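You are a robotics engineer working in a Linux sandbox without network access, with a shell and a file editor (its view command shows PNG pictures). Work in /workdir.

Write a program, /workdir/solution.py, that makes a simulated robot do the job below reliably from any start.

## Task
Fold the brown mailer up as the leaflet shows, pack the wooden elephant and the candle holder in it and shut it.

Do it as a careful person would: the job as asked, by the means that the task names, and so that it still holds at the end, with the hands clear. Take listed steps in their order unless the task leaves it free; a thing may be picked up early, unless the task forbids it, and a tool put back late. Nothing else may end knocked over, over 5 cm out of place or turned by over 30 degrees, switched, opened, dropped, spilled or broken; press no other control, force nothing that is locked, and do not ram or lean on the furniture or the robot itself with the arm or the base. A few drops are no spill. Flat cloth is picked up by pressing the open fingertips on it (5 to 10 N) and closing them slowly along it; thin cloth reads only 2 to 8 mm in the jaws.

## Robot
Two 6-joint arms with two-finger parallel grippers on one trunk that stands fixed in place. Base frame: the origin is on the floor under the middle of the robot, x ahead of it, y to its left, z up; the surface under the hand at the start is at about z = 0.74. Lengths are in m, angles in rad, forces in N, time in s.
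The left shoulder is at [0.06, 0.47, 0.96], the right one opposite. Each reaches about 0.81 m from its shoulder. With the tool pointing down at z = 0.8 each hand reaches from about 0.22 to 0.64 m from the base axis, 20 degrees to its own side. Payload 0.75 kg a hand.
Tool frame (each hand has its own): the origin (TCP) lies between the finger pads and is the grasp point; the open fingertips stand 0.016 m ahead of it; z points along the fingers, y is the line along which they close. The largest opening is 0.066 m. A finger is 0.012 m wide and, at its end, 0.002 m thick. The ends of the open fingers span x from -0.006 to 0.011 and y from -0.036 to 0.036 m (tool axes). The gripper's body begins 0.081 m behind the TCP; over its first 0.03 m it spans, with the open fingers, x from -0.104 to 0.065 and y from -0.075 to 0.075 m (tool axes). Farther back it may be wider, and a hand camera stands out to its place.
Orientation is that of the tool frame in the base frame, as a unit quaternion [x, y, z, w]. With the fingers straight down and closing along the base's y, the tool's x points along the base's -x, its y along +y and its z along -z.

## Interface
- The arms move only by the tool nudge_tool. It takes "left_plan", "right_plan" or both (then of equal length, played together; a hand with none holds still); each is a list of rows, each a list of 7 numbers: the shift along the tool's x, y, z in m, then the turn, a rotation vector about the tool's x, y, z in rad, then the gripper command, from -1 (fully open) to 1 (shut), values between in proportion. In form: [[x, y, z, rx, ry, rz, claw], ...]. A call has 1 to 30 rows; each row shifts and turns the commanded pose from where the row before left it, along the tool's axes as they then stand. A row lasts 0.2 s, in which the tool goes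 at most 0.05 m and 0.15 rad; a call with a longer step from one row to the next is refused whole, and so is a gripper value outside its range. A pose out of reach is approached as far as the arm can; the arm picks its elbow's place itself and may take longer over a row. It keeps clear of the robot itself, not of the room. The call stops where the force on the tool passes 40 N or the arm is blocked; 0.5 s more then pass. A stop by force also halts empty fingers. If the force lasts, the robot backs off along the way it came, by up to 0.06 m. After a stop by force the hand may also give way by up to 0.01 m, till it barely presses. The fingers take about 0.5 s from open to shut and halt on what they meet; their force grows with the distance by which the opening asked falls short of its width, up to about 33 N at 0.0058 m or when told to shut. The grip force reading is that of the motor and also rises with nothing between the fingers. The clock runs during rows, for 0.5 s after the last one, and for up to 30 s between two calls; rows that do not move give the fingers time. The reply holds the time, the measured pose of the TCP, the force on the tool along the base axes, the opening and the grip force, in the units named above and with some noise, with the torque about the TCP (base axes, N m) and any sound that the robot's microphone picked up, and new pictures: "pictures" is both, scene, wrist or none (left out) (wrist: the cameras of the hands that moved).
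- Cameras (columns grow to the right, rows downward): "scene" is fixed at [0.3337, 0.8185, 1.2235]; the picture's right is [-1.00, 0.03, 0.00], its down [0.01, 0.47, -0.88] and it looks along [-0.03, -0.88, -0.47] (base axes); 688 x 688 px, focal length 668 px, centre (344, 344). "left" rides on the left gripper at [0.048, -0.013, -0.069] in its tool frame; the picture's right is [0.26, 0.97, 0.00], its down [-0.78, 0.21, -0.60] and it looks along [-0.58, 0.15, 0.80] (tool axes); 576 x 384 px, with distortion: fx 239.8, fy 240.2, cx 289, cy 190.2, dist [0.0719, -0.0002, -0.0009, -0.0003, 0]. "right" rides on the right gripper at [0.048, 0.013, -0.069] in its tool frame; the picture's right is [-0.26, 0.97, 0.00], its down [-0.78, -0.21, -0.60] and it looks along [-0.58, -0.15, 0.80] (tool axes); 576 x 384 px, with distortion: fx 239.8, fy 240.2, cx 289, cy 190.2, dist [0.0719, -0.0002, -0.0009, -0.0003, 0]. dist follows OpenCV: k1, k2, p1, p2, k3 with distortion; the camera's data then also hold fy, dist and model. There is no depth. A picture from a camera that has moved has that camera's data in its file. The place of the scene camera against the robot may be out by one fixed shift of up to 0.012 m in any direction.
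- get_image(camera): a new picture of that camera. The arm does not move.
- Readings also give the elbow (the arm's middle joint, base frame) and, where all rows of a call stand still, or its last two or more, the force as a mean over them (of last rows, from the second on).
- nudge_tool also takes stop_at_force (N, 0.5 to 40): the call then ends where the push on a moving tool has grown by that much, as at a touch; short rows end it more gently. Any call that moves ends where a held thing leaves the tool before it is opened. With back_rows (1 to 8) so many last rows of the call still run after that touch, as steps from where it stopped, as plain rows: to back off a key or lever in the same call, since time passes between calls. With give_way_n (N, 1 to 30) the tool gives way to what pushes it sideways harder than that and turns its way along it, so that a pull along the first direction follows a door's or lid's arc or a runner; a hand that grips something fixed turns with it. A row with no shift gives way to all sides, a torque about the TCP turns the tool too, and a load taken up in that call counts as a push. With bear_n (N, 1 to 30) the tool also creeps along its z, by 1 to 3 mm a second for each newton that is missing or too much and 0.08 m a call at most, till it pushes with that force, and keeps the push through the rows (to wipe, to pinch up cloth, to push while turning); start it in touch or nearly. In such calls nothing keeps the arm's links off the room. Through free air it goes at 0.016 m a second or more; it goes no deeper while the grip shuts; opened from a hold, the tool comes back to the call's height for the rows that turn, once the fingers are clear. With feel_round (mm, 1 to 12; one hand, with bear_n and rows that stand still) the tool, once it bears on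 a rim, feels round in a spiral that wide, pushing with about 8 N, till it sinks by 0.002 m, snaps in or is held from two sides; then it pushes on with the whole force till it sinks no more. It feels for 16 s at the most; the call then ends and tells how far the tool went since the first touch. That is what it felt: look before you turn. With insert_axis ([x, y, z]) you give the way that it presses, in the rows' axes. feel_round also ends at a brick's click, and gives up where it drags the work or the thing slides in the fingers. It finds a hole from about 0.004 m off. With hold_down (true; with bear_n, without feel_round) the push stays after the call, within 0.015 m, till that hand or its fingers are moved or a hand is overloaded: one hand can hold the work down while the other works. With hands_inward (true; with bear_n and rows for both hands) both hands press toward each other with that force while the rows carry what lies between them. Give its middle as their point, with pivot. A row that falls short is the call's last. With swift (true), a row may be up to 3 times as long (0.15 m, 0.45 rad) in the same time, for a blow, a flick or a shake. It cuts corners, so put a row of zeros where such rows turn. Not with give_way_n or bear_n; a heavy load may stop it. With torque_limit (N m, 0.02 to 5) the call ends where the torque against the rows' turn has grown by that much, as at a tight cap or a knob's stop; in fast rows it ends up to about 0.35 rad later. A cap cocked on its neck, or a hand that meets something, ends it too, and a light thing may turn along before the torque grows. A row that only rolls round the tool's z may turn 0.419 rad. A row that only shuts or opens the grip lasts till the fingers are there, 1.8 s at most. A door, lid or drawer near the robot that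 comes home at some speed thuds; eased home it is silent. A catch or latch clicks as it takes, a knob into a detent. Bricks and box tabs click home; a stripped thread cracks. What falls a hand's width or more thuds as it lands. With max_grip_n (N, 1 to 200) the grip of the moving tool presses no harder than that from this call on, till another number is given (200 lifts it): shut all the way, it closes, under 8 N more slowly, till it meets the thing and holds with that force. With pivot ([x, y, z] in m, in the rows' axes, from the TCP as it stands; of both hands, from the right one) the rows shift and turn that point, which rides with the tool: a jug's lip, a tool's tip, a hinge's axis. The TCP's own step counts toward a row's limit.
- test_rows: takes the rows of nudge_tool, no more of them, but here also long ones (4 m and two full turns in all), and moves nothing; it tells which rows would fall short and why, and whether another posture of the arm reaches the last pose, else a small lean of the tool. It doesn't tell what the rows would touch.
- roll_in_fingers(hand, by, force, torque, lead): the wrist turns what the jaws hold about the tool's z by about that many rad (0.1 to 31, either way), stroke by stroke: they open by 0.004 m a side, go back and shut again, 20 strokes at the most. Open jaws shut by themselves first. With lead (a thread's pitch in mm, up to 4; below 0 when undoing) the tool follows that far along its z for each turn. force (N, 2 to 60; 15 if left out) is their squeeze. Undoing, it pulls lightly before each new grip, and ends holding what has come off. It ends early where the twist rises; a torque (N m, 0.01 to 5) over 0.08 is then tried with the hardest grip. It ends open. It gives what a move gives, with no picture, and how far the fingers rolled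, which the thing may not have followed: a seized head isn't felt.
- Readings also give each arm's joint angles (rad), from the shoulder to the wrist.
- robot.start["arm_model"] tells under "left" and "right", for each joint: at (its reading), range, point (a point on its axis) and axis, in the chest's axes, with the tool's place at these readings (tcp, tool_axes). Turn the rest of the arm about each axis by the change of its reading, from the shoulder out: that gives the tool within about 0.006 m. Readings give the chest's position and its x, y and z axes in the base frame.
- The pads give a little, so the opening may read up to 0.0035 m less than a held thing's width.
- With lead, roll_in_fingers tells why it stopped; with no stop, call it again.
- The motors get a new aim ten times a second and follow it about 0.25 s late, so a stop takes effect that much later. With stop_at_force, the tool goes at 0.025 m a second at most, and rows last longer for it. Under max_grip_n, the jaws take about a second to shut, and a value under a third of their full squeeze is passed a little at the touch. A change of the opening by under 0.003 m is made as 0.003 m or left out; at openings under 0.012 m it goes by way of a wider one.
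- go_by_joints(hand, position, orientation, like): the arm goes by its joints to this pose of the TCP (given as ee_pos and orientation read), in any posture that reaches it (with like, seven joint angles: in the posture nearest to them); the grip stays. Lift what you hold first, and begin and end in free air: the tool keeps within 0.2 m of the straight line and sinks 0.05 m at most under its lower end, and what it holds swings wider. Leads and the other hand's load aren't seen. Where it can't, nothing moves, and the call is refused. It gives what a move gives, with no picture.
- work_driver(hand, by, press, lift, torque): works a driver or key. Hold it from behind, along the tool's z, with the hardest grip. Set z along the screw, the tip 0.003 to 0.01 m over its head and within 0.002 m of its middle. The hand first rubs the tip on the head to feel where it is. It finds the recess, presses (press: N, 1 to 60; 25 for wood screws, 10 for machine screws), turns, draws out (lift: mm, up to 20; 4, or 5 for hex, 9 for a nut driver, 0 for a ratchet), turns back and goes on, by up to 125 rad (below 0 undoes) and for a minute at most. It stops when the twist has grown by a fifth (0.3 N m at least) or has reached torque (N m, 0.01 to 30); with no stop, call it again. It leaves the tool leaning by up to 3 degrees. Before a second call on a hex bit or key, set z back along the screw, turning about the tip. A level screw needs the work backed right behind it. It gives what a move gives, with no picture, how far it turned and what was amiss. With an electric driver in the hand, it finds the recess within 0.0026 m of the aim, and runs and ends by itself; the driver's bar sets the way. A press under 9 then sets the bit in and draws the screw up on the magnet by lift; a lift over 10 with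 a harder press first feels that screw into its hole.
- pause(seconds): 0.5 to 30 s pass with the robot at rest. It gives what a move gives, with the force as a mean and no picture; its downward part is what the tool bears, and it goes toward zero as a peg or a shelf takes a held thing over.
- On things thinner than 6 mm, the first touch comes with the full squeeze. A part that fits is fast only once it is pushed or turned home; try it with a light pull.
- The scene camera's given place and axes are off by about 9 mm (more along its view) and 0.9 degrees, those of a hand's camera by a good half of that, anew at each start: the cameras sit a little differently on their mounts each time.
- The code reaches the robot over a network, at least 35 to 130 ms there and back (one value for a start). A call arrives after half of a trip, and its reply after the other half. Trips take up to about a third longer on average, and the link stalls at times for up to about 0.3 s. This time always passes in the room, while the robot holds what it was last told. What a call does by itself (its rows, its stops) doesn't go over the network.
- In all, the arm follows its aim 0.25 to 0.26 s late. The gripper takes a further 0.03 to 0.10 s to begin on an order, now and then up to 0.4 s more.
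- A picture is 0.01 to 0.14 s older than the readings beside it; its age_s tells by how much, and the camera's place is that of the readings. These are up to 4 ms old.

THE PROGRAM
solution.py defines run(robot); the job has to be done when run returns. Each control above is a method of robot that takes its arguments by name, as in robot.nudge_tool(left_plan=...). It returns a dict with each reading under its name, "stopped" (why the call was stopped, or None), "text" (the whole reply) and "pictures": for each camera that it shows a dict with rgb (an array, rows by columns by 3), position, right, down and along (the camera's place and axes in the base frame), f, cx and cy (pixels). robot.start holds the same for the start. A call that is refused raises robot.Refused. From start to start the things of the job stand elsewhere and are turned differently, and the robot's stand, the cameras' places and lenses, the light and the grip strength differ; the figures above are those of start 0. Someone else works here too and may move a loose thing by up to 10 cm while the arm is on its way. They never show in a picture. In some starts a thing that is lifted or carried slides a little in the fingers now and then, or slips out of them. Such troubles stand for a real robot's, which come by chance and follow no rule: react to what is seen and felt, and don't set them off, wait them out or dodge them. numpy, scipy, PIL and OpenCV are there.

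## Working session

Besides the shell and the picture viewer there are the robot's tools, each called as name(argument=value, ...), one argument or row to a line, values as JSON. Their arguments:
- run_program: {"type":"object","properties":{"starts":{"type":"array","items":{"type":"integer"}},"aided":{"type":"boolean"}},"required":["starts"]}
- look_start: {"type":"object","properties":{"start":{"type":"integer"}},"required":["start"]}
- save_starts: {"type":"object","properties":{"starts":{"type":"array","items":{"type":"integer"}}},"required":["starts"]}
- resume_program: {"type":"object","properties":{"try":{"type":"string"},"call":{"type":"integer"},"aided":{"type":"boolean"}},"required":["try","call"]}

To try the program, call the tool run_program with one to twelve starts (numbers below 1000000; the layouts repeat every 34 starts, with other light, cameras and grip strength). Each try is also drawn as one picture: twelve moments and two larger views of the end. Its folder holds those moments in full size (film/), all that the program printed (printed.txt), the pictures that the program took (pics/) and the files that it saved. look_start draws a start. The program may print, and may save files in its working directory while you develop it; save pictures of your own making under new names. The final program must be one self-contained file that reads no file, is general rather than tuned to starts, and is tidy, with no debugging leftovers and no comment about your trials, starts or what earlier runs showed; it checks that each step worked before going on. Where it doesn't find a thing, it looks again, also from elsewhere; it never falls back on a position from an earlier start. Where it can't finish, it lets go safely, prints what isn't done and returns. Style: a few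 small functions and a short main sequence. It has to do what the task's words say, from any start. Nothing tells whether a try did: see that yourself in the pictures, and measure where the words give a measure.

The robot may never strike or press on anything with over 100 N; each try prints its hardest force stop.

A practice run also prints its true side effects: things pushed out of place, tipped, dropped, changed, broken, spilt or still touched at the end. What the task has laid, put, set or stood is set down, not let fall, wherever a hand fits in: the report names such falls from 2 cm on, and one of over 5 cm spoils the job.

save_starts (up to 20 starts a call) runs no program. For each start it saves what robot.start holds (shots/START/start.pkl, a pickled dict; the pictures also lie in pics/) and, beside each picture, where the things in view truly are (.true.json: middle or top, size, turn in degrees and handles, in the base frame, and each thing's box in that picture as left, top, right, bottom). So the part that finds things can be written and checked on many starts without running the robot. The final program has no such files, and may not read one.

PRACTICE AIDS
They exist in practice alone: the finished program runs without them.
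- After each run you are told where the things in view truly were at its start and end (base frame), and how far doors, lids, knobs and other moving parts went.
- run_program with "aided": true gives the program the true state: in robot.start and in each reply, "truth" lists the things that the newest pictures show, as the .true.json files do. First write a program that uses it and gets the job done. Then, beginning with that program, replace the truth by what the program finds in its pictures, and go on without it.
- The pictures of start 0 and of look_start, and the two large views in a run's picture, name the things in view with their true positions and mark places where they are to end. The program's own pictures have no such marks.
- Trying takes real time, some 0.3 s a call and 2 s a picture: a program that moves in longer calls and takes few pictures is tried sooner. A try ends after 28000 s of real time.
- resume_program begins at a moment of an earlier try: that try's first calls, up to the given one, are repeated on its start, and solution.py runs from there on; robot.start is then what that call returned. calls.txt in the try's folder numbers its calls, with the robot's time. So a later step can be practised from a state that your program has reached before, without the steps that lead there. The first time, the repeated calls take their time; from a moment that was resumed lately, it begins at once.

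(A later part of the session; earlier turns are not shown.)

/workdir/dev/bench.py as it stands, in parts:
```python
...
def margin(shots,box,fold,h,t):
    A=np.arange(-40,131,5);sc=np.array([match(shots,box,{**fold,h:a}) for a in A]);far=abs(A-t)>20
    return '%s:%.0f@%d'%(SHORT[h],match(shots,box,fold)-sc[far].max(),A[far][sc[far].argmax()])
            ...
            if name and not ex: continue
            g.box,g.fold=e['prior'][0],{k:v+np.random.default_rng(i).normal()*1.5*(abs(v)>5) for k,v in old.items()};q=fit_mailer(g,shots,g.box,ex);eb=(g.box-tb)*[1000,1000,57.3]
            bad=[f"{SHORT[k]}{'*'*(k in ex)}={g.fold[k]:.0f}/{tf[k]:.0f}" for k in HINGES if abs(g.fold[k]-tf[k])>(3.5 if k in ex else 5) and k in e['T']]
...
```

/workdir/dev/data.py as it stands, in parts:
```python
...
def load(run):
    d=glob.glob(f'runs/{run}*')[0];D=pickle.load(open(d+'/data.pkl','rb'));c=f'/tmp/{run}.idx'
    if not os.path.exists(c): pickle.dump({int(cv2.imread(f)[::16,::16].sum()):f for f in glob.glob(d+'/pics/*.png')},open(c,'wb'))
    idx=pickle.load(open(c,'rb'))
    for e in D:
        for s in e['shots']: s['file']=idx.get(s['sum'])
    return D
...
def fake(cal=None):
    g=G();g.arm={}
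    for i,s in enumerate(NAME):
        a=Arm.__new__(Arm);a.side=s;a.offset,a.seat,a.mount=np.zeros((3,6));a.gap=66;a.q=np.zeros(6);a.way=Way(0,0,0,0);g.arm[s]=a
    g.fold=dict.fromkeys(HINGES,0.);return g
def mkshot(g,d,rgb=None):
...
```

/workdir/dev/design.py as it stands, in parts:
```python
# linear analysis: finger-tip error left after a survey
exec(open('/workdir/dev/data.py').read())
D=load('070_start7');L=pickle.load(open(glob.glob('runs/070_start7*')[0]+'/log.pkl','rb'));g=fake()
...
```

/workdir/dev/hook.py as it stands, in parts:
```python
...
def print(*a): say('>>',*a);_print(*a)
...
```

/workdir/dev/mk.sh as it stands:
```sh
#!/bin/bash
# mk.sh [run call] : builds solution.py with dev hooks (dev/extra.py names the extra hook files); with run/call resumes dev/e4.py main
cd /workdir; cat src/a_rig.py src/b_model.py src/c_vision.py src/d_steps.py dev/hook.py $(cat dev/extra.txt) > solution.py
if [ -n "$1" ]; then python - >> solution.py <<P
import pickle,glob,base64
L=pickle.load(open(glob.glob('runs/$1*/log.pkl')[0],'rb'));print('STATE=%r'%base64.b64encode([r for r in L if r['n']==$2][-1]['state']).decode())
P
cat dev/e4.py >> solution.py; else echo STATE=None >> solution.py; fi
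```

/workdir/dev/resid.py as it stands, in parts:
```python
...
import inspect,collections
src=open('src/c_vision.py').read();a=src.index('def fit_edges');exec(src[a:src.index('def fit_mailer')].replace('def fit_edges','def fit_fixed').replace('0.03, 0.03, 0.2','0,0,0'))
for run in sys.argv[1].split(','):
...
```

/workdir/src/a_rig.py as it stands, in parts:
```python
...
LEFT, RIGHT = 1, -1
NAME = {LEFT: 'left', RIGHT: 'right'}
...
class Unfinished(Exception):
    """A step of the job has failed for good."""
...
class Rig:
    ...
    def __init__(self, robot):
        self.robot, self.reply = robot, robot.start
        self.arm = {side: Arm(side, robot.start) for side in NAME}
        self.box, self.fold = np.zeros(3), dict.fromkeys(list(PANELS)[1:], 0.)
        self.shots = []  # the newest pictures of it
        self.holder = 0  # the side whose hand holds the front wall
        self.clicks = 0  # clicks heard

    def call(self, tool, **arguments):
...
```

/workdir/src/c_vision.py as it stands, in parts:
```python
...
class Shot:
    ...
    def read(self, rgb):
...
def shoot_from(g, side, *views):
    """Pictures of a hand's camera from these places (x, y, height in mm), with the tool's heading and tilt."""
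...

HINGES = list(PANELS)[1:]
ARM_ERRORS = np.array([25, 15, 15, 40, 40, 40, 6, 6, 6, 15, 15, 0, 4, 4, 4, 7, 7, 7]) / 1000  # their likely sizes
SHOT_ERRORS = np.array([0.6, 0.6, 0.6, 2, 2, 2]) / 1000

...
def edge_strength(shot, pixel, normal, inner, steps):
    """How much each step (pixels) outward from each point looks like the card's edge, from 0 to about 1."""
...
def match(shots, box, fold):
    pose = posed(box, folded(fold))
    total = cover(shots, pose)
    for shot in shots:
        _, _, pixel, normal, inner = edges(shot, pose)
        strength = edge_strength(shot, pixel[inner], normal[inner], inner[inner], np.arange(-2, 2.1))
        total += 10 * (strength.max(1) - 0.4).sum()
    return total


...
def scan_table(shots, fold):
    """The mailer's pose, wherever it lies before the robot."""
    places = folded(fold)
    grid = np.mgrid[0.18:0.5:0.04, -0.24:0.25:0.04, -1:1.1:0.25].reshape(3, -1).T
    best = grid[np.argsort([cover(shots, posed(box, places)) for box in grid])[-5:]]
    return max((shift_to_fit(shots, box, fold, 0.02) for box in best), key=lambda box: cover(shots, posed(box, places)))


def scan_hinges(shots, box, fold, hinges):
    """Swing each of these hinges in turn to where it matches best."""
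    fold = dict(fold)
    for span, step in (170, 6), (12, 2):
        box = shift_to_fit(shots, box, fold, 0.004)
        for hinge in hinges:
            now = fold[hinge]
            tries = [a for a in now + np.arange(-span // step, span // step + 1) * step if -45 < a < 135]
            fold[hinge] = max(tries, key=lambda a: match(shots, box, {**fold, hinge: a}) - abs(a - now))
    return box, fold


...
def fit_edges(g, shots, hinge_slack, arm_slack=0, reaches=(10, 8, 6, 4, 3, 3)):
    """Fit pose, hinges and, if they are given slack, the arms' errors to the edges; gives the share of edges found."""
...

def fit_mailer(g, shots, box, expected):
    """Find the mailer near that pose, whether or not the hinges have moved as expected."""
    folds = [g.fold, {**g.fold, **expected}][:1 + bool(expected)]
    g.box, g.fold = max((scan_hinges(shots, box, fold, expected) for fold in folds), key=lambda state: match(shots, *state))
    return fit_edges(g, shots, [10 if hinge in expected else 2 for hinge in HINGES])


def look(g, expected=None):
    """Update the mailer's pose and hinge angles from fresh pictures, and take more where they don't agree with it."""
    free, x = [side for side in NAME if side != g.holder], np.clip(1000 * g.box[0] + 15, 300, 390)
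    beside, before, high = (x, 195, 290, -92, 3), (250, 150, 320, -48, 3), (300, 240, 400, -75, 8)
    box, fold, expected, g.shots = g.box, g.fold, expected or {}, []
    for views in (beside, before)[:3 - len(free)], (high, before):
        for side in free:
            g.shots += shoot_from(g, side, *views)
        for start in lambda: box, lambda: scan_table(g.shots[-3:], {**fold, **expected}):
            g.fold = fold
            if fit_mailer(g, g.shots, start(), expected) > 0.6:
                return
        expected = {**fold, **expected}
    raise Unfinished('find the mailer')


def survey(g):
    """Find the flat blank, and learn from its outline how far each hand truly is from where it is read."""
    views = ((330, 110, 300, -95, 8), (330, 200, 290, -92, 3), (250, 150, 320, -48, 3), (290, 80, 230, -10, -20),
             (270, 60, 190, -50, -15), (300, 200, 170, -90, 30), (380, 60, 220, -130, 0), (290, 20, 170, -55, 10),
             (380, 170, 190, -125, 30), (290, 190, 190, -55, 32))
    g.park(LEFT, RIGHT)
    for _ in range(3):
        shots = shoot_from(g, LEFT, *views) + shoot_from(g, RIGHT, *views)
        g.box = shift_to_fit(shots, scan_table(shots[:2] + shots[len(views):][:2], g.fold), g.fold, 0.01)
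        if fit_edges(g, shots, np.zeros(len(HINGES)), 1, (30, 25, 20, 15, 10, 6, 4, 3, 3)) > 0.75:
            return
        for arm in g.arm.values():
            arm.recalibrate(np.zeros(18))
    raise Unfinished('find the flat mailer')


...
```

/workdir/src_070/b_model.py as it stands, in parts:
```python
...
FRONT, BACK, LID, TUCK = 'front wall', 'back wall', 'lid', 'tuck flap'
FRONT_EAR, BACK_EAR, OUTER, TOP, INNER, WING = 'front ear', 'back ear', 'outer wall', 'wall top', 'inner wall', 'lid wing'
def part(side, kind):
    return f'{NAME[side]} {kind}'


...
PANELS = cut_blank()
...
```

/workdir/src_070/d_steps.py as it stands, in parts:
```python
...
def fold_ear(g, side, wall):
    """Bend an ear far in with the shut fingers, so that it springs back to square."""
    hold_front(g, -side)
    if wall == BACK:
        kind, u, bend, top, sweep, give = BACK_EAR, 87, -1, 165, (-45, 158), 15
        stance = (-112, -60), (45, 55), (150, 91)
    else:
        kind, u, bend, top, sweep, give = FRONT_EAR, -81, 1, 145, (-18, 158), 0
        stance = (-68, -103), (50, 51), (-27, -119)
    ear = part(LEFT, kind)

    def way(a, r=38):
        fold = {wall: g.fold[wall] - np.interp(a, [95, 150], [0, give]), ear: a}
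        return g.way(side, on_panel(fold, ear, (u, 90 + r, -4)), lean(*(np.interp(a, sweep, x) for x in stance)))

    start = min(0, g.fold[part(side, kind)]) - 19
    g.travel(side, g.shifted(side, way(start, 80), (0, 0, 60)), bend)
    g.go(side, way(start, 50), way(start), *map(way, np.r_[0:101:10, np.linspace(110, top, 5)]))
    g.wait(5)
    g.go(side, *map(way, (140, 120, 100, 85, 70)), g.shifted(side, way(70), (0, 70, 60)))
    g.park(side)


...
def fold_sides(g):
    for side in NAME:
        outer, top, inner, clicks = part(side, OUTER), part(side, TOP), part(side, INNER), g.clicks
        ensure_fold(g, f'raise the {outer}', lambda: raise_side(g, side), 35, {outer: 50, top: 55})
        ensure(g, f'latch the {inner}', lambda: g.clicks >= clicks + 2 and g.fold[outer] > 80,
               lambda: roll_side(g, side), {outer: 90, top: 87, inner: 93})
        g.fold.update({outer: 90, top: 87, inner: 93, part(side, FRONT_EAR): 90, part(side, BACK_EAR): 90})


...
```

```bash
cd /workdir && python - <<'E'
def rep(a,b,n=1):
    global s
    assert s.count(a)>=1,a
    s=s.replace(a,b)
p='src/c_vision.py';s=open(p).read()
rep("""        strength = edge_strength(shot, pixel[inner], normal[inner], inner[inner], np.arange(-2, 2.1))
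        total += 10 * (strength.max(1) - 0.4).sum()
""","""        total += 10 * (edge_strength(shot, pixel, normal, inner, np.arange(-2, 2.1)).max(1) - 0.4).sum()
""")
rep("if -45 < a < 135]","if -45 < a < MOST.get(hinge, 135)]")
rep("HINGES = list(PANELS)[1:]\n","HINGES = list(PANELS)[1:]\nMOST = {LID: 93, part(LEFT, OUTER): 93, part(RIGHT, OUTER): 93}  # where other panels stop them\n")
a=s.index("def fit_mailer");b=s.index("def survey")
s=s[:a]+'''def fit_mailer(g, shots, box, expected):
    """Find the mailer near that pose, whether or not the hinges have moved as expected."""
    expected = {hinge: angle for hinge, angle in expected.items() if hinge not in g.locked}
    folds = [g.fold, {**g.fold, **expected}][:1 + bool(expected)]
    g.box, g.fold = max((scan_hinges(shots, box, fold, expected) for fold in folds), key=lambda state: match(shots, *state))
    return fit_edges(g, shots, [10 if hinge in expected else 0 if hinge in g.locked else 1.5 for hinge in HINGES])


def look(g, expected=None):
    """Update the mailer's pose and hinge angles from fresh pictures, and take more where they don't agree with it."""
    free, x = [side for side in NAME if side != g.holder], np.clip(1000 * g.box[0] + 15, 300, 390)
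    beside, before = (x, 195, 290, -92, 3), (250, 150, 320, -48, 3)
    high, low = (300, 240, 400, -75, 8), (x - 30, 260, 170, -85, 22)
    box, fold, expected, g.shots = g.box, g.fold, expected or {}, []
    first = (beside, low) if expected.get(LID, 0) > 80 else (beside, before)[:3 - len(free)]
    for views in first, (high, before):
        for side in free:
            g.shots += shoot_from(g, side, *views)
        for start in lambda: box, lambda: scan_table(g.shots[-3:], {**fold, **expected}):
            g.fold = fold
            if fit_mailer(g, g.shots, start(), expected) > 0.6:
                return
        expected = {**fold, **expected}
    raise Unfinished('find the mailer')


'''+s[b:]
open(p,'w').write(s)
p='src/a_rig.py';s=open(p).read()
rep("""        self.shots = []  # the newest pictures of it
        self.holder = 0  # the side whose hand holds the front wall
        self.clicks = 0  # clicks heard
""","""        self.locked = {}  # the hinges that latched walls hold fast
        self.shots = []   # the newest pictures of it
        self.holder = 0   # the side whose hand holds the front wall
        self.clicks = 0   # clicks heard
""")
open(p,'w').write(s)
p='src/d_steps.py';s=open(p).read()
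rep("start = min(0, g.fold[part(side, kind)]) - 19","start = np.clip(g.fold[part(side, kind)], -26, 0) - 19")
rep("""        g.fold.update({outer: 90, top: 87, inner: 93, part(side, FRONT_EAR): 90, part(side, BACK_EAR): 90})
""","""        g.locked.update({FRONT: 89.5, BACK: 90.5, outer: 90, top: 88, inner: 92, part(side, FRONT_EAR): 90, part(side, BACK_EAR): 90})
        g.fold.update(g.locked)
""")
open(p,'w').write(s)
p='dev/data.py';s=open(p).read()
rep("g.fold=dict.fromkeys(HINGES,0.);return g","g.fold=dict.fromkeys(HINGES,0.);g.locked={};return g")
open(p,'w').write(s)
p='dev/bench.py';s=open(p).read()
rep("        nxt=C[","        g.locked={k:0 for sd in NAME if before[part(sd,INNER)]>80 for k in(FRONT,BACK,*[part(sd,x) for x in(OUTER,TOP,INNER,FRONT_EAR,BACK_EAR)])}\n        nxt=C[")
rep("*(abs(v)>5) for k","*(abs(v)>5 and k not in g.locked) for k")
rep("            if ex:\n","            if ex and next(iter(ex)) not in g.locked:\n")
rep("A=np.arange(-40,131,5)","A=np.arange(-40,MOST.get(h,131),5)")
open(p,'w').write(s)
E
export OMP_NUM_THREADS=1 OPENBLAS_NUM_THREADS=1; (python dev/bench.py 070_start0,070_start25 > /tmp/b1 2>&1 & python dev/bench.py 070_start7 > /tmp/b2 2>&1; wait); cat /tmp/b1 /tmp/b2; python - <<'E'
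import pickle,glob
L=pickle.load(open(glob.glob('/workdir/runs/070_start7*')[0]+'/log.pkl','rb'));last={}
for r in L:
    if r['n']>450:
        now={t['name'].replace('brown mailer ',''):round(t['now'],1) for t in r['reply'].get('truth',[]) if 'now' in t and t['name'].startswith('brown')}
        last.update(now)
        if r['n'] in(474,487,542,555,643,756): print(r['n'],{k[:1]+k.split()[1][:1] if ' ' in k else k:v for k,v in last.items() if k in('front wall','back wall')},[last.get(f'{s} {k}') for s in('left','right') for k in('outer wall','wall top','inner wall')])
E
```

```text
== 070_start0
389  [q0.47 [-1.1  0.9  0. ] F=78/53 B*=38/20 lid=5/31 lbe=-19/-3 rw=2/18]
442  NOTlbe:108@-25
458  lbe:144@-25 NOTlbe:147@-25
474  [q0.94 [ 0.5  0.9 -0.3] lfe=28/22]
490  lbe:40@-20 NOTlbe:40@-20
506  lbe:141@-25
box rms [0.53 0.39 0.12]
== 070_start25
399  [q0.46 [-1.6  0.6  0.2] F=82/52 B*=37/20 lid=7/32 lbe=-17/-2 rw=4/15]
499  lbe:133@-25 NOTlbe:133@-25
515  lbe:135@-25
531  lbe:85@-20
box rms [0.8  0.37 0.11]
== 070_start7
450  NOT[q0.94 [0.4 0.7 0.2] li*=9/2]
474  [q0.94 [0.3 0.7 0. ] lfe=84/90 lt*=97/87]
518  NOT[q0.91 [ 0.2 -1.  -0.1] ri*=14/2]
542  [q0.89 [-0.2 -1.6  0.3] rt*=98/89]
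555  [q0.90 [-0.6 -0.8  0.1] rbe=101/90 ro=83/90]
705  lw:145@115
739  [q0.92 [-1.2  0.4  0. ] lid*=83/92 tk*=102/88] NOT[q0.91 [-0.8  0.4 -0. ] lid*=83/92 tk*=83/88]
756  [q0.91 [-0.8  0.2  0. ] lid*=83/92 tk*=84/88]
box rms [0.6  1.05 0.14]
474 {'fw': 89.5, 'bw': 88.0} [89.5, 87.0, 92.3, 0.6, -0.1, 0.1]
487 {'fw': 89.5, 'bw': 88.0} [89.5, 87.0, 92.3, 0.6, -0.1, 0.1]
542 {'fw': 89.8, 'bw': 89.4} [89.5, 87.0, 92.4, 89.5, 88.6, 90.7]
555 {'fw': 89.8, 'bw': 89.4} [89.5, 87.0, 92.4, 89.5, 88.6, 90.7]
643 {'fw': 89.7, 'bw': 89.6} [89.5, 86.9, 92.4, 89.5, 88.6, 90.7]
756 {'fw': 89.4, 'bw': 90.8} [89.6, 86.9, 92.4, 89.5, 88.6, 90.7]
```

```bash
cd /workdir && sed -i 's/BACK: 90.5, outer: 90/BACK: 89.5, outer: 89.5/' src/d_steps.py && python dev/dry2.py full 5 && dev/mk.sh && python -c "import ast;ast.parse(open('solution.py').read())"
```

```text
calls 521
prise 869 l.hands (18, 5)
prise 870 r.hands (18, 5)
raise_front 936 l.limit (3, 5)
raise_front 940 l.hands (14, 5)
square_back 981 l.limit (6, 5)
square_back 982 l.limit (6, 5)
raise_side 1006 l.hands (20, 5)
roll_side 1026 l.hands (13, 5)
roll_side 1028 l.hands (11, 5)
roll_side 1030 l.hands (19, 5)
roll_side 1031 l.hands (19, 5)
roll_side 1032 l.hands (19, 5)
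roll_side 1033 l.hands (19, 5)
raise_side 1006 r.hands (20, 5)
roll_side 1026 r.hands (13, 5)
roll_side 1028 r.hands (11, 5)
roll_side 1030 r.hands (19, 5)
roll_side 1031 r.hands (19, 5)
roll_side 1032 r.hands (19, 5)
roll_side 1033 r.hands (19, 5)
shut 1178 l.elbow (17, 5)
```

run_program(
  starts=[0,25,1,2,3,8,9,10,11,12,13,14],
  aided=true,
)

```text
start 0: the program ran to its end; ended at 1279 s after 748 calls; force stops 0; side effects: none; picture: runs/071_start0/film.png
truly, at the start (base frame, m): brown mailer middle [0.241, -0.037, 0.741], turned -86.0 degrees; wooden elephant middle [0.362, 0.354, 0.748], turned 130.0 degrees; brown mailer inside top [0.245, -0.037, 0.743], turned -86.0 degrees; candle holder middle [0.346, -0.295, 0.75], turned -88.0 degrees; brown mailer right outer wall middle [0.25, -0.161, 0.741], turned to -0.0 degrees (shut 90.0, open 0.0); brown mailer left outer wall middle [0.232, 0.087, 0.741], turned to -0.0 degrees (shut 90.0, open 0.0); brown mailer right back ear middle [0.337, -0.146, 0.741], turned to 0.0 degrees (shut 90.0, open 0.0); brown mailer left wall top middle [0.23, 0.121, 0.741], turned to 0.0 degrees (shut 90.0, open 0.0); brown mailer left back ear middle [0.321, 0.085, 0.741], turned to 0.0 degrees (shut 90.0, open 0.0); brown mailer back wall middle [0.331, -0.03, 0.741], turned to -0.0 degrees (shut 90.0, open 0.0); brown mailer left inner wall middle [0.228, 0.154, 0.741], turned to 0.0 degrees (shut 90.0, open 0.0); brown mailer right wall top middle [0.252, -0.194, 0.741], turned to 0.0 degrees (shut 90.0, open 0.0); brown mailer right front ear middle [0.162, -0.159, 0.741], turned to -0.0 degrees (shut 90.0, open 0.0); brown mailer front wall middle [0.152, -0.043, 0.741], turned to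 0.0 degrees (shut 90.0, open 0.0); brown mailer right inner wall middle [0.255, -0.228, 0.741], turned to 0.0 degrees (shut 90.0, open 0.0); brown mailer left front ear middle [0.145, 0.073, 0.741], turned to -0.0 degrees (shut 90.0, open 0.0)
truly, at the end (base frame, m): brown mailer middle [0.374, -0.002, 0.741], turned -89.0 degrees; brown mailer right wall top middle [0.376, -0.092, 0.803], turned to 87.3 degrees (shut 90.0, open 0.0); brown mailer left wall top middle [0.372, 0.088, 0.803], turned to 87.4 degrees (shut 90.0, open 0.0); brown mailer right inner wall middle [0.376, -0.088, 0.773], turned to 92.0 degrees (shut 90.0, open 0.0); brown mailer left lid wing middle [0.373, 0.079, 0.778], turned to 93.0 degrees (shut 90.0, open 0.0); brown mailer lid middle [0.375, -0.002, 0.8], turned to 91.5 degrees (shut 90.0, open 0.0); brown mailer left outer wall middle [0.372, 0.092, 0.772], turned to 89.6 degrees (shut 90.0, open 0.0); brown mailer left inner wall middle [0.372, 0.085, 0.773], turned to 91.9 degrees (shut 90.0, open 0.0); brown mailer front wall middle [0.315, -0.003, 0.772], turned to 89.4 degrees (shut 90.0, open 0.0); brown mailer tuck flap middle [0.318, -0.003, 0.771], turned to 88.1 degrees (shut 90.0, open 0.0); brown mailer back wall middle [0.433, -0.001, 0.772], turned to 90.8 degrees (shut 90.0, open 0.0)
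truly, parts that move: brown mailer right outer wall turns from 90 (shut) to 0 (open) degrees: -0 at the start, -0 to 90.4 on the way, 89.6 at the end; brown mailer left outer wall turns from 90 (shut) to 0 (open) degrees: -0 at the start, -0 to 90.5 on the way, 89.6 at the end; brown mailer right back ear turns from 90 (shut) to 0 (open) degrees: 0 at the start, -46.8 to 172 on the way, 89.5 at the end; brown mailer left wall top turns from 90 (shut) to 0 (open) degrees: 0 at the start, -0.1 to 97.9 on the way, 87.4 at the end; brown mailer left back ear turns from 90 (shut) to 0 (open) degrees: 0 at the start, -46.8 to 172 on the way, 89.5 at the end; brown mailer back wall turns from 90 (shut) to 0 (open) degrees: -0 at the start, -0 to 153.7 on the way, 90.8 at the end; brown mailer left inner wall turns from 90 (shut) to 0 (open) degrees: 0 at the start, 0 to 108.9 on the way, 91.9 at the end; brown mailer right wall top turns from 90 (shut) to 0 (open) degrees: 0 at the start, -0.3 to 99.2 on the way, 87.3 at the end
The mailer is folded, packed and shut.

start 25: the program ran to its end; ended at 332 s after 243 calls; force stops 1, the hardest at 40 N; side effects: gift box on the floor; picture: runs/071_start25/film.png
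truly, at the start (base frame, m): brown mailer middle [0.366, 0.056, 0.741], turned -55.0 degrees; wooden elephant middle [0.399, 0.365, 0.748], turned -127.0 degrees; brown mailer inside top [0.369, 0.058, 0.743], turned -55.0 degrees; candle holder middle [0.383, -0.206, 0.75], turned -73.0 degrees; brown mailer right front ear middle [0.359, -0.09, 0.741], turned to -0.0 degrees (shut 90.0, open 0.0); brown mailer right outer wall middle [0.436, -0.046, 0.741], turned to -0.0 degrees (shut 90.0, open 0.0); brown mailer left back ear middle [0.373, 0.202, 0.741], turned to 0.0 degrees (shut 90.0, open 0.0); brown mailer right wall top middle [0.456, -0.074, 0.741], turned to 0.0 degrees (shut 90.0, open 0.0); brown mailer front wall middle [0.292, 0.005, 0.741], turned to 0.0 degrees (shut 90.0, open 0.0); brown mailer right inner wall middle [0.475, -0.101, 0.741], turned to 0.0 degrees (shut 90.0, open 0.0); brown mailer left outer wall middle [0.295, 0.158, 0.741], turned to -0.0 degrees (shut 90.0, open 0.0); brown mailer left wall top middle [0.276, 0.186, 0.741], turned to 0.0 degrees (shut 90.0, open 0.0); brown mailer left inner wall middle [0.257, 0.213, 0.741], turned to 0.0 degrees (shut 90.0, open 0.0); brown mailer left lid wing middle [0.453, 0.243, 0.741], turned to 0.0 degrees (shut 90.0, open 0.0); brown mailer back wall middle [0.44, 0.107, 0.741], turned to -0.0 degrees (shut 90.0, open 0.0); brown mailer right back ear middle [0.504, 0.011, 0.741], turned to 0.0 degrees (shut 90.0, open 0.0)
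truly, at the end (base frame, m): wooden elephant middle [0.307, 0.451, 0.748], turned -128.0 degrees; candle holder middle [0.312, -0.448, 0.75], turned -72.0 degrees
truly, parts that move: brown mailer right front ear turns from 90 (shut) to 0 (open) degrees: -0 at the start, -0.1 to -0 on the way, -0.1 at the end; brown mailer right outer wall turns from 90 (shut) to 0 (open) degrees: -0 at the start, -0 to -0 on the way, 0 at the end; brown mailer left back ear turns from 90 (shut) to 0 (open) degrees: 0 at the start, 0 to 0.2 on the way, 0.2 at the end; brown mailer right wall top turns from 90 (shut) to 0 (open) degrees: 0 at the start, 0 to 0.2 on the way, 0.1 at the end; brown mailer front wall turns from 90 (shut) to 0 (open) degrees: 0 at the start, -0.2 to 0 on the way, -0.2 at the end; brown mailer right inner wall turns from 90 (shut) to 0 (open) degrees: 0 at the start, 0 to 0 on the way, -0 at the end; brown mailer left outer wall turns from 90 (shut) to 0 (open) degrees: -0 at the start, -0 to -0 on the way, 0 at the end; brown mailer left wall top turns from 90 (shut) to 0 (open) degrees: 0 at the start, 0 to 0.2 on the way, 0.1 at the end
lift a wing: stopped in row 24 (left hand): the force on the tool passed its limit at 40 N (the readings are from after the stop); the commanded pose is now the measured one
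Not done: find the mailer, and all that follows it.

start 1: the program ran to its end; ended at 1395 s after 818 calls; force stops 1, the hardest at 40 N; side effects: none; picture: runs/071_start1/film.png
truly, at the start (base frame, m): brown mailer middle [0.308, -0.029, 0.741], turned -125.0 degrees; wooden elephant middle [0.349, 0.325, 0.748], turned -15.0 degrees; brown mailer inside top [0.311, -0.031, 0.743], turned -125.0 degrees; candle holder middle [0.335, -0.319, 0.75], turned -91.0 degrees; brown mailer right lid wing middle [0.394, -0.217, 0.741], turned to 0.0 degrees (shut 90.0, open 0.0); brown mailer right back ear middle [0.314, -0.175, 0.741], turned to 0.0 degrees (shut 90.0, open 0.0); brown mailer lid middle [0.453, -0.131, 0.741], turned to -0.0 degrees (shut 90.0, open 0.0); brown mailer back wall middle [0.381, -0.08, 0.741], turned to -0.0 degrees (shut 90.0, open 0.0); brown mailer tuck flap middle [0.522, -0.179, 0.741], turned to -0.0 degrees (shut 90.0, open 0.0); brown mailer right outer wall middle [0.237, -0.131, 0.741], turned to -0.0 degrees (shut 90.0, open 0.0); brown mailer right wall top middle [0.218, -0.159, 0.741], turned to 0.0 degrees (shut 90.0, open 0.0); brown mailer left lid wing middle [0.514, -0.046, 0.741], turned to 0.0 degrees (shut 90.0, open 0.0); brown mailer right inner wall middle [0.198, -0.186, 0.741], turned to 0.0 degrees (shut 90.0, open 0.0); brown mailer left back ear middle [0.447, 0.016, 0.741], turned to 0.0 degrees (shut 90.0, open 0.0); brown mailer left front ear middle [0.302, 0.117, 0.741], turned to -0.0 degrees (shut 90.0, open 0.0); brown mailer left wall top middle [0.398, 0.1, 0.741], turned to 0.0 degrees (shut 90.0, open 0.0)
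truly, at the end (base frame, m): brown mailer middle [0.372, -0.006, 0.741], turned -88.0 degrees; brown mailer right wall top middle [0.374, -0.096, 0.803], turned to 87.2 degrees (shut 90.0, open 0.0); brown mailer left wall top middle [0.369, 0.085, 0.803], turned to 87.1 degrees (shut 90.0, open 0.0); brown mailer right outer wall middle [0.375, -0.099, 0.772], turned to 89.6 degrees (shut 90.0, open 0.0); brown mailer right inner wall middle [0.374, -0.092, 0.773], turned to 92.2 degrees (shut 90.0, open 0.0); brown mailer left lid wing middle [0.37, 0.076, 0.778], turned to 89.8 degrees (shut 90.0, open 0.0); brown mailer left outer wall middle [0.369, 0.088, 0.772], turned to 89.6 degrees (shut 90.0, open 0.0); brown mailer left inner wall middle [0.369, 0.081, 0.773], turned to 92.2 degrees (shut 90.0, open 0.0); brown mailer lid middle [0.373, -0.006, 0.8], turned to 91.5 degrees (shut 90.0, open 0.0); brown mailer back wall middle [0.43, -0.004, 0.772], turned to 90.8 degrees (shut 90.0, open 0.0); brown mailer front wall middle [0.313, -0.007, 0.772], turned to 89.3 degrees (shut 90.0, open 0.0)
truly, parts that move: brown mailer right lid wing turns from 90 (shut) to 0 (open) degrees: 0 at the start, 0 to 153.2 on the way, 89.8 at the end; brown mailer right back ear turns from 90 (shut) to 0 (open) degrees: 0 at the start, -46 to 172 on the way, 89.5 at the end; brown mailer lid turns from 90 (shut) to 0 (open) degrees: -0 at the start, -0.5 to 91.5 on the way, 91.5 at the end; brown mailer back wall turns from 90 (shut) to 0 (open) degrees: -0 at the start, -0 to 153.4 on the way, 90.8 at the end; brown mailer tuck flap turns from 90 (shut) to 0 (open) degrees: -0 at the start, -0 to 125.4 on the way, 88.1 at the end; brown mailer right outer wall turns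 from 90 (shut) to 0 (open) degrees: -0 at the start, -0 to 90.4 on the way, 89.6 at the end; brown mailer right wall top turns from 90 (shut) to 0 (open) degrees: 0 at the start, -0.7 to 99.2 on the way, 87.2 at the end; brown mailer left lid wing turns from 90 (shut) to 0 (open) degrees: 0 at the start, -20.3 to 153.1 on the way, 89.8 at the end
raise the back wall: stopped in row 7 (right hand): the force on the tool passed its limit at 40 N (the readings are from after the stop); the commanded pose is now the measured one
pack the candle holder: the candle holder has slipped out
The mailer is folded, packed and shut.

start 2: the program ran to its end; ended at 1387 s after 796 calls; force stops 2, the hardest at 40 N; side effects: none; picture: runs/071_start2/film.png
truly, at the start (base frame, m): brown mailer middle [0.241, 0.026, 0.741], turned -72.0 degrees; wooden elephant middle [0.297, 0.448, 0.748], turned 67.0 degrees; brown mailer inside top [0.245, 0.027, 0.743], turned -72.0 degrees; candle holder middle [0.331, -0.235, 0.75], turned -82.0 degrees; brown mailer right back ear middle [0.36, -0.058, 0.741], turned to 0.0 degrees (shut 90.0, open 0.0); brown mailer right outer wall middle [0.279, -0.092, 0.741], turned to -0.0 degrees (shut 90.0, open 0.0); brown mailer right wall top middle [0.289, -0.125, 0.741], turned to 0.0 degrees (shut 90.0, open 0.0); brown mailer right lid wing middle [0.443, -0.02, 0.741], turned to 0.0 degrees (shut 90.0, open 0.0); brown mailer right inner wall middle [0.299, -0.156, 0.741], turned to 0.0 degrees (shut 90.0, open 0.0); brown mailer back wall middle [0.327, 0.053, 0.741], turned to -0.0 degrees (shut 90.0, open 0.0); brown mailer lid middle [0.41, 0.079, 0.741], turned to -0.0 degrees (shut 90.0, open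 0.0); brown mailer right front ear middle [0.192, -0.112, 0.741], turned to -0.0 degrees (shut 90.0, open 0.0); brown mailer left lid wing middle [0.38, 0.179, 0.741], turned to 0.0 degrees (shut 90.0, open 0.0); brown mailer left back ear middle [0.29, 0.163, 0.741], turned to 0.0 degrees (shut 90.0, open 0.0); brown mailer front wall middle [0.156, -0.001, 0.741], turned to 0.0 degrees (shut 90.0, open 0.0); brown mailer left inner wall middle [0.184, 0.208, 0.741], turned to 0.0 degrees (shut 90.0, open 0.0)
truly, at the end (base frame, m): brown mailer middle [0.372, -0.009, 0.741], turned -90.0 degrees; brown mailer right wall top middle [0.373, -0.099, 0.803], turned to 87.8 degrees (shut 90.0, open 0.0); brown mailer left wall top middle [0.372, 0.081, 0.803], turned to 86.9 degrees (shut 90.0, open 0.0); brown mailer right inner wall middle [0.373, -0.095, 0.773], turned to 91.5 degrees (shut 90.0, open 0.0); brown mailer left outer wall middle [0.371, 0.084, 0.772], turned to 89.6 degrees (shut 90.0, open 0.0); brown mailer left inner wall middle [0.372, 0.077, 0.773], turned to 92.4 degrees (shut 90.0, open 0.0); brown mailer lid middle [0.373, -0.009, 0.8], turned to 91.4 degrees (shut 90.0, open 0.0); brown mailer back wall middle [0.431, -0.009, 0.772], turned to 90.9 degrees (shut 90.0, open 0.0); brown mailer front wall middle [0.313, -0.009, 0.772], turned to 89.3 degrees (shut 90.0, open 0.0); mailer leaflet middle [0.7, 0.121, 0.873], turned -101.0 degrees
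truly, parts that move: brown mailer right back ear turns from 90 (shut) to 0 (open) degrees: 0 at the start, -46.1 to 172 on the way, 89.5 at the end; brown mailer right outer wall turns from 90 (shut) to 0 (open) degrees: -0 at the start, -0 to 90.3 on the way, 89.6 at the end; brown mailer right wall top turns from 90 (shut) to 0 (open) degrees: 0 at the start, -0.3 to 99.1 on the way, 87.8 at the end; brown mailer right lid wing turns from 90 (shut) to 0 (open) degrees: 0 at the start, 0 to 152.6 on the way, 89.3 at the end; brown mailer right inner wall turns from 90 (shut) to 0 (open) degrees: 0 at the start, 0 to 110.2 on the way, 91.5 at the end; brown mailer back wall turns from 90 (shut) to 0 (open) degrees: -0 at the start, -0 to 153.4 on the way, 90.9 at the end; brown mailer lid turns from 90 (shut) to 0 (open) degrees: -0 at the start, -0.6 to 91.4 on the way, 91.4 at the end; brown mailer right front ear turns from 90 (shut) to 0 (open) degrees: -0 at the start, -0 to 143.5 on the way, 89.5 at the end
raise the back wall: stopped in row 7 (right hand): the force on the tool passed its limit at 40 N (the readings are from after the stop); the commanded pose is now the measured one
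raise the back wall: stopped in row 7 (right hand): the force on the tool passed its limit at 40 N (the readings are from after the stop); the commanded pose is now the measured one
pack the candle holder: the candle holder is not in the fingers
The mailer is folded, packed and shut.

start 3: the program ran to its end; ended at 1284 s after 772 calls; force stops 0; side effects: none; picture: runs/071_start3/film.png
truly, at the start (base frame, m): brown mailer middle [0.317, -0.011, 0.741], turned -65.0 degrees; wooden elephant middle [0.37, 0.319, 0.748], turned -83.0 degrees; brown mailer inside top [0.32, -0.01, 0.743], turned -65.0 degrees; candle holder middle [0.359, -0.317, 0.75], turned -75.0 degrees; brown mailer right inner wall middle [0.397, -0.185, 0.741], turned to 0.0 degrees (shut 90.0, open 0.0); brown mailer right wall top middle [0.383, -0.155, 0.741], turned to 0.0 degrees (shut 90.0, open 0.0); brown mailer right outer wall middle [0.368, -0.124, 0.741], turned to -0.0 degrees (shut 90.0, open 0.0); brown mailer right front ear middle [0.285, -0.154, 0.741], turned to -0.0 degrees (shut 90.0, open 0.0); brown mailer right back ear middle [0.445, -0.08, 0.741], turned to 0.0 degrees (shut 90.0, open 0.0); brown mailer left back ear middle [0.348, 0.131, 0.741], turned to 0.0 degrees (shut 90.0, open 0.0); brown mailer left outer wall middle [0.265, 0.101, 0.741], turned to -0.0 degrees (shut 90.0, open 0.0); brown mailer left wall top middle [0.25, 0.132, 0.741], turned to 0.0 degrees (shut 90.0, open 0.0); brown mailer left inner wall middle [0.236, 0.162, 0.741], turned to 0.0 degrees (shut 90.0, open 0.0); brown mailer left lid wing middle [0.435, 0.158, 0.741], turned to 0.0 degrees (shut 90.0, open 0.0); brown mailer front wall middle [0.235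, -0.049, 0.741], turned to 0.0 degrees (shut 90.0, open 0.0); brown mailer back wall middle [0.398, 0.026, 0.741], turned to -0.0 degrees (shut 90.0, open 0.0)
truly, at the end (base frame, m): brown mailer middle [0.382, -0.012, 0.741], turned -91.0 degrees; brown mailer right wall top middle [0.381, -0.102, 0.803], turned to 87.2 degrees (shut 90.0, open 0.0); brown mailer left wall top middle [0.383, 0.079, 0.803], turned to 87.3 degrees (shut 90.0, open 0.0); brown mailer right outer wall middle [0.381, -0.105, 0.772], turned to 89.6 degrees (shut 90.0, open 0.0); brown mailer right inner wall middle [0.381, -0.098, 0.773], turned to 92.1 degrees (shut 90.0, open 0.0); brown mailer left lid wing middle [0.384, 0.07, 0.778], turned to 90.9 degrees (shut 90.0, open 0.0); brown mailer left outer wall middle [0.383, 0.082, 0.772], turned to 89.6 degrees (shut 90.0, open 0.0); brown mailer left inner wall middle [0.383, 0.075, 0.773], turned to 92.1 degrees (shut 90.0, open 0.0); brown mailer lid middle [0.383, -0.012, 0.8], turned to 91.5 degrees (shut 90.0, open 0.0); brown mailer back wall middle [0.441, -0.012, 0.772], turned to 90.8 degrees (shut 90.0, open 0.0); brown mailer front wall middle [0.323, -0.011, 0.772], turned to 89.3 degrees (shut 90.0, open 0.0)
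truly, parts that move: brown mailer right inner wall turns from 90 (shut) to 0 (open) degrees: 0 at the start, 0 to 110.3 on the way, 92.1 at the end; brown mailer right wall top turns from 90 (shut) to 0 (open) degrees: 0 at the start, -0.5 to 99.2 on the way, 87.2 at the end; brown mailer right outer wall turns from 90 (shut) to 0 (open) degrees: -0 at the start, -0 to 90.4 on the way, 89.6 at the end; brown mailer right front ear turns from 90 (shut) to 0 (open) degrees: -0 at the start, -0 to 147.9 on the way, 89.5 at the end; brown mailer right back ear turns from 90 (shut) to 0 (open) degrees: 0 at the start, -49.2 to 172 on the way, 89.5 at the end; brown mailer left back ear turns from 90 (shut) to 0 (open) degrees: 0 at the start, -49.2 to 167.8 on the way, 89.5 at the end; brown mailer left outer wall turns from 90 (shut) to 0 (open) degrees: -0 at the start, -0 to 90.4 on the way, 89.6 at the end; brown mailer left wall top turns from 90 (shut) to 0 (open) degrees: 0 at the start, -0.1 to 99 on the way, 87.3 at the end
The mailer is folded, packed and shut.

start 8: the program ran to its end; ended at 1329 s after 752 calls; force stops 0; side effects: none; picture: runs/071_start8/film.png
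truly, at the start (base frame, m): brown mailer middle [0.256, 0.086, 0.741], turned -67.0 degrees; wooden elephant middle [0.306, 0.4, 0.748], turned 175.0 degrees; brown mailer inside top [0.26, 0.087, 0.743], turned -67.0 degrees; candle holder middle [0.328, -0.244, 0.75], turned -83.0 degrees; brown mailer right inner wall middle [0.331, -0.09, 0.741], turned to 0.0 degrees (shut 90.0, open 0.0); brown mailer right wall top middle [0.318, -0.059, 0.741], turned to 0.0 degrees (shut 90.0, open 0.0); brown mailer right outer wall middle [0.305, -0.028, 0.741], turned to -0.0 degrees (shut 90.0, open 0.0); brown mailer right back ear middle [0.383, 0.013, 0.741], turned to 0.0 degrees (shut 90.0, open 0.0); brown mailer right front ear middle [0.22, -0.056, 0.741], turned to -0.0 degrees (shut 90.0, open 0.0); brown mailer right lid wing middle [0.461, 0.059, 0.741], turned to 0.0 degrees (shut 90.0, open 0.0); brown mailer back wall middle [0.339, 0.121, 0.741], turned to -0.0 degrees (shut 90.0, open 0.0); brown mailer front wall middle [0.174, 0.051, 0.741], turned to 0.0 degrees (shut 90.0, open 0.0); brown mailer left lid wing middle [0.379, 0.252, 0.741], turned to 0.0 degrees (shut 90.0, open 0.0); brown mailer lid middle [0.419, 0.155, 0.741], turned to -0.0 degrees (shut 90.0, open 0.0); brown mailer left back ear middle [0.292, 0.227, 0.741], turned to 0.0 degrees (shut 90.0, open 0.0); brown mailer tuck flap middle [0.497, 0.188, 0.741], turned to -0.0 degrees (shut 90.0, open 0.0)
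truly, at the end (base frame, m): brown mailer middle [0.374, -0.014, 0.741], turned -90.0 degrees; brown mailer right wall top middle [0.374, -0.104, 0.803], turned to 86.9 degrees (shut 90.0, open 0.0); brown mailer left wall top middle [0.374, 0.076, 0.803], turned to 80.0 degrees (shut 90.0, open 0.0); brown mailer right inner wall middle [0.374, -0.1, 0.773], turned to 92.5 degrees (shut 90.0, open 0.0); brown mailer left outer wall middle [0.374, 0.08, 0.772], turned to 89.6 degrees (shut 90.0, open 0.0); brown mailer left inner wall middle [0.374, 0.073, 0.774], turned to 99.2 degrees (shut 90.0, open 0.0); brown mailer lid middle [0.375, -0.014, 0.8], turned to 91.5 degrees (shut 90.0, open 0.0); brown mailer back wall middle [0.433, -0.014, 0.772], turned to 90.8 degrees (shut 90.0, open 0.0); brown mailer front wall middle [0.315, -0.014, 0.772], turned to 89.4 degrees (shut 90.0, open 0.0)
truly, parts that move: brown mailer right inner wall turns from 90 (shut) to 0 (open) degrees: 0 at the start, 0 to 110.1 on the way, 92.5 at the end; brown mailer right wall top turns from 90 (shut) to 0 (open) degrees: 0 at the start, -0.5 to 99.2 on the way, 86.9 at the end; brown mailer right outer wall turns from 90 (shut) to 0 (open) degrees: -0 at the start, -0 to 90.4 on the way, 89.6 at the end; brown mailer right back ear turns from 90 (shut) to 0 (open) degrees: 0 at the start, -58.7 to 172 on the way, 89.8 at the end; brown mailer right front ear turns from 90 (shut) to 0 (open) degrees: -0 at the start, -0 to 148.3 on the way, 89.5 at the end; brown mailer right lid wing turns from 90 (shut) to 0 (open) degrees: 0 at the start, -1.3 to 153.6 on the way, 90.1 at the end; brown mailer back wall turns from 90 (shut) to 0 (open) degrees: -0 at the start, -0 to 156.5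 on the way, 90.8 at the end; brown mailer front wall turns from 90 (shut) to 0 (open) degrees: 0 at the start, 0 to 95 on the way, 89.4 at the end
pack the wooden elephant: the wooden elephant has slipped out
The mailer is folded, packed and shut.

start 9: the program ran to its end; ended at 1364 s after 805 calls; force stops 1, the hardest at 48 N; side effects: none; picture: runs/071_start9/film.png
truly, at the start (base frame, m): brown mailer middle [0.262, 0.006, 0.741], turned -54.0 degrees; wooden elephant middle [0.35, 0.362, 0.748], turned 122.0 degrees; brown mailer inside top [0.265, 0.008, 0.743], turned -54.0 degrees; candle holder middle [0.324, -0.265, 0.75], turned -71.0 degrees; brown mailer right wall top middle [0.355, -0.122, 0.741], turned to 0.0 degrees (shut 90.0, open 0.0); brown mailer right outer wall middle [0.335, -0.094, 0.741], turned to -0.0 degrees (shut 90.0, open 0.0); brown mailer right inner wall middle [0.375, -0.149, 0.741], turned to 0.0 degrees (shut 90.0, open 0.0); brown mailer right front ear middle [0.259, -0.14, 0.741], turned to -0.0 degrees (shut 90.0, open 0.0); brown mailer right back ear middle [0.402, -0.036, 0.741], turned to 0.0 degrees (shut 90.0, open 0.0); brown mailer front wall middle [0.19, -0.047, 0.741], turned to 0.0 degrees (shut 90.0, open 0.0); brown mailer back wall middle [0.335, 0.059, 0.741], turned to -0.0 degrees (shut 90.0, open 0.0); brown mailer right lid wing middle [0.468, 0.027, 0.741], turned to 0.0 degrees (shut 90.0, open 0.0); brown mailer left back ear middle [0.265, 0.152, 0.741], turned to 0.0 degrees (shut 90.0, open 0.0); brown mailer left outer wall middle [0.189, 0.106, 0.741], turned to -0.0 degrees (shut 90.0, open 0.0); brown mailer left wall top middle [0.169, 0.133, 0.741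], turned to 0.0 degrees (shut 90.0, open 0.0); brown mailer left lid wing middle [0.344, 0.195, 0.741], turned to 0.0 degrees (shut 90.0, open 0.0)
truly, at the end (base frame, m): brown mailer middle [0.377, -0.01, 0.741], turned -89.0 degrees; brown mailer right wall top middle [0.38, -0.1, 0.803], turned to 87.8 degrees (shut 90.0, open 0.0); brown mailer left wall top middle [0.375, 0.08, 0.803], turned to 87.2 degrees (shut 90.0, open 0.0); brown mailer right outer wall middle [0.38, -0.103, 0.772], turned to 89.5 degrees (shut 90.0, open 0.0); brown mailer right inner wall middle [0.38, -0.096, 0.773], turned to 91.5 degrees (shut 90.0, open 0.0); brown mailer left lid wing middle [0.376, 0.071, 0.778], turned to 92.3 degrees (shut 90.0, open 0.0); brown mailer left outer wall middle [0.375, 0.084, 0.772], turned to 89.6 degrees (shut 90.0, open 0.0); brown mailer left inner wall middle [0.375, 0.077, 0.773], turned to 92.1 degrees (shut 90.0, open 0.0); brown mailer lid middle [0.378, -0.01, 0.8], turned to 91.5 degrees (shut 90.0, open 0.0); brown mailer back wall middle [0.436, -0.008, 0.772], turned to 90.8 degrees (shut 90.0, open 0.0); brown mailer front wall middle [0.318, -0.011, 0.772], turned to 89.4 degrees (shut 90.0, open 0.0)
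truly, parts that move: brown mailer right wall top turns from 90 (shut) to 0 (open) degrees: 0 at the start, -0.7 to 99 on the way, 87.8 at the end; brown mailer right outer wall turns from 90 (shut) to 0 (open) degrees: -0 at the start, -0 to 90.5 on the way, 89.5 at the end; brown mailer right inner wall turns from 90 (shut) to 0 (open) degrees: 0 at the start, 0 to 106.7 on the way, 91.5 at the end; brown mailer right front ear turns from 90 (shut) to 0 (open) degrees: -0 at the start, -0 to 145.5 on the way, 89.5 at the end; brown mailer right back ear turns from 90 (shut) to 0 (open) degrees: 0 at the start, -49.6 to 172 on the way, 89.5 at the end; brown mailer front wall turns from 90 (shut) to 0 (open) degrees: 0 at the start, 0 to 90.3 on the way, 89.4 at the end; brown mailer back wall turns from 90 (shut) to 0 (open) degrees: -0 at the start, -0 to 154.5 on the way, 90.8 at the end; brown mailer right lid wing turns from 90 (shut) to 0 (open) degrees: 0 at the start, 0 to 157.3 on the way, 92.8 at the end
pack the wooden elephant: stopped in row 5 (left hand): the force on the tool passed its limit at 48 N (the readings are from after the stop); the commanded pose is now the measured one
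The mailer is folded, packed and shut.

start 10: the program ran to its end; ended at 1345 s after 791 calls; force stops 1, the hardest at 40 N; side effects: none; picture: runs/071_start10/film.png
truly, at the start (base frame, m): brown mailer middle [0.342, -0.065, 0.741], turned -68.0 degrees; wooden elephant middle [0.454, 0.29, 0.748], turned 40.0 degrees; brown mailer inside top [0.346, -0.064, 0.743], turned -68.0 degrees; candle holder middle [0.398, -0.348, 0.75], turned -94.0 degrees; brown mailer left back ear middle [0.38, 0.076, 0.741], turned to 0.0 degrees (shut 90.0, open 0.0); brown mailer left outer wall middle [0.295, 0.05, 0.741], turned to -0.0 degrees (shut 90.0, open 0.0); brown mailer left wall top middle [0.282, 0.081, 0.741], turned to 0.0 degrees (shut 90.0, open 0.0); brown mailer right outer wall middle [0.389, -0.18, 0.741], turned to -0.0 degrees (shut 90.0, open 0.0); brown mailer left inner wall middle [0.27, 0.112, 0.741], turned to 0.0 degrees (shut 90.0, open 0.0); brown mailer right wall top middle [0.402, -0.211, 0.741], turned to 0.0 degrees (shut 90.0, open 0.0); brown mailer right inner wall middle [0.414, -0.242, 0.741], turned to 0.0 degrees (shut 90.0, open 0.0); brown mailer right front ear middle [0.304, -0.206, 0.741], turned to -0.0 degrees (shut 90.0, open 0.0); brown mailer left lid wing middle [0.468, 0.099, 0.741], turned to 0.0 degrees (shut 90.0, open 0.0); brown mailer right back ear middle [0.468, -0.139, 0.741], turned to 0.0 degrees (shut 90.0, open 0.0); brown mailer back wall middle [0.425, -0.031, 0.741], turned to -0.0 degrees (shut 90.0, open 0.0); brown mailer left front ear middle [0.217, 0.009, 0.741], turned to -0.0 degrees (shut 90.0, open 0.0)
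truly, at the end (base frame, m): brown mailer middle [0.378, -0.005, 0.741], turned -90.0 degrees; brown mailer right wall top middle [0.379, -0.095, 0.803], turned to 86.9 degrees (shut 90.0, open 0.0); brown mailer left wall top middle [0.378, 0.086, 0.803], turned to 86.8 degrees (shut 90.0, open 0.0); brown mailer right outer wall middle [0.379, -0.098, 0.772], turned to 89.6 degrees (shut 90.0, open 0.0); brown mailer right inner wall middle [0.379, -0.091, 0.773], turned to 92.4 degrees (shut 90.0, open 0.0); brown mailer left lid wing middle [0.378, 0.078, 0.778], turned to 89.1 degrees (shut 90.0, open 0.0); brown mailer lid middle [0.379, -0.005, 0.8], turned to 91.2 degrees (shut 90.0, open 0.0); brown mailer left outer wall middle [0.378, 0.089, 0.772], turned to 89.6 degrees (shut 90.0, open 0.0); brown mailer left inner wall middle [0.378, 0.082, 0.773], turned to 92.5 degrees (shut 90.0, open 0.0); brown mailer back wall middle [0.437, -0.004, 0.772], turned to 91.1 degrees (shut 90.0, open 0.0); brown mailer front wall middle [0.319, -0.005, 0.772], turned to 89.3 degrees (shut 90.0, open 0.0); brown mailer tuck flap middle [0.322, -0.005, 0.771], turned to 88.3 degrees (shut 90.0, open 0.0)
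truly, parts that move: brown mailer left back ear turns from 90 (shut) to 0 (open) degrees: 0 at the start, -48.3 to 170.8 on the way, 89.5 at the end; brown mailer left outer wall turns from 90 (shut) to 0 (open) degrees: -0 at the start, -0 to 90.4 on the way, 89.6 at the end; brown mailer left wall top turns from 90 (shut) to 0 (open) degrees: 0 at the start, -0.1 to 93.5 on the way, 86.8 at the end; brown mailer right outer wall turns from 90 (shut) to 0 (open) degrees: -0 at the start, -0 to 90.4 on the way, 89.6 at the end; brown mailer left inner wall turns from 90 (shut) to 0 (open) degrees: 0 at the start, 0 to 111.1 on the way, 92.5 at the end; brown mailer right wall top turns from 90 (shut) to 0 (open) degrees: 0 at the start, -0.5 to 99.2 on the way, 86.9 at the end; brown mailer right inner wall turns from 90 (shut) to 0 (open) degrees: 0 at the start, 0 to 110.9 on the way, 92.4 at the end; brown mailer right front ear turns from 90 (shut) to 0 (open) degrees: -0 at the start, -0 to 147.7 on the way, 89.5 at the end
raise the back wall: stopped in row 7 (right hand): the force on the tool passed its limit at 40 N (the readings are from after the stop); the commanded pose is now the measured one
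pack the candle holder: the candle holder is not in the fingers
The mailer is folded, packed and shut.

start 11: the program ran to its end; ended at 1316 s after 773 calls; force stops 0; side effects: none; picture: runs/071_start11/film.png
truly, at the start (base frame, m): brown mailer middle [0.303, -0.074, 0.741], turned -111.0 degrees; wooden elephant middle [0.358, 0.246, 0.748], turned -144.0 degrees; brown mailer inside top [0.307, -0.075, 0.743], turned -111.0 degrees; candle holder middle [0.381, -0.321, 0.75], turned -85.0 degrees; brown mailer left wall top middle [0.359, 0.073, 0.741], turned to 0.0 degrees (shut 90.0, open 0.0); brown mailer left inner wall middle [0.371, 0.105, 0.741], turned to 0.0 degrees (shut 90.0, open 0.0); brown mailer left outer wall middle [0.347, 0.042, 0.741], turned to -0.0 degrees (shut 90.0, open 0.0); brown mailer left front ear middle [0.262, 0.066, 0.741], turned to -0.0 degrees (shut 90.0, open 0.0); brown mailer left back ear middle [0.427, 0.003, 0.741], turned to 0.0 degrees (shut 90.0, open 0.0); brown mailer right back ear middle [0.344, -0.214, 0.741], turned to 0.0 degrees (shut 90.0, open 0.0); brown mailer front wall middle [0.22, -0.042, 0.741], turned to 0.0 degrees (shut 90.0, open 0.0); brown mailer right lid wing middle [0.432, -0.235, 0.741], turned to 0.0 degrees (shut 90.0, open 0.0); brown mailer right wall top middle [0.247, -0.221, 0.741], turned to 0.0 degrees (shut 90.0, open 0.0); brown mailer right outer wall middle [0.259, -0.19, 0.741], turned to -0.0 degrees (shut 90.0, open 0.0); brown mailer back wall middle [0.387, -0.106, 0.741], turned to -0.0 degrees (shut 90.0, open 0.0); brown mailer right inner wall middle [0.235, -0.253, 0.741], turned to 0.0 degrees (shut 90.0, open 0.0)
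truly, at the end (base frame, m): brown mailer middle [0.377, -0.006, 0.741], turned -90.0 degrees; brown mailer right wall top middle [0.378, -0.096, 0.803], turned to 87.0 degrees (shut 90.0, open 0.0); brown mailer left wall top middle [0.377, 0.084, 0.803], turned to 87.6 degrees (shut 90.0, open 0.0); brown mailer right outer wall middle [0.378, -0.1, 0.772], turned to 89.6 degrees (shut 90.0, open 0.0); brown mailer right inner wall middle [0.378, -0.092, 0.773], turned to 92.3 degrees (shut 90.0, open 0.0); brown mailer lid middle [0.378, -0.006, 0.8], turned to 91.5 degrees (shut 90.0, open 0.0); brown mailer left lid wing middle [0.377, 0.076, 0.778], turned to 89.6 degrees (shut 90.0, open 0.0); brown mailer left outer wall middle [0.377, 0.088, 0.772], turned to 89.5 degrees (shut 90.0, open 0.0); brown mailer left inner wall middle [0.377, 0.08, 0.773], turned to 91.7 degrees (shut 90.0, open 0.0); brown mailer back wall middle [0.436, -0.006, 0.772], turned to 90.8 degrees (shut 90.0, open 0.0); brown mailer front wall middle [0.318, -0.006, 0.772], turned to 89.3 degrees (shut 90.0, open 0.0); brown mailer tuck flap middle [0.321, -0.006, 0.771], turned to 88.1 degrees (shut 90.0, open 0.0)
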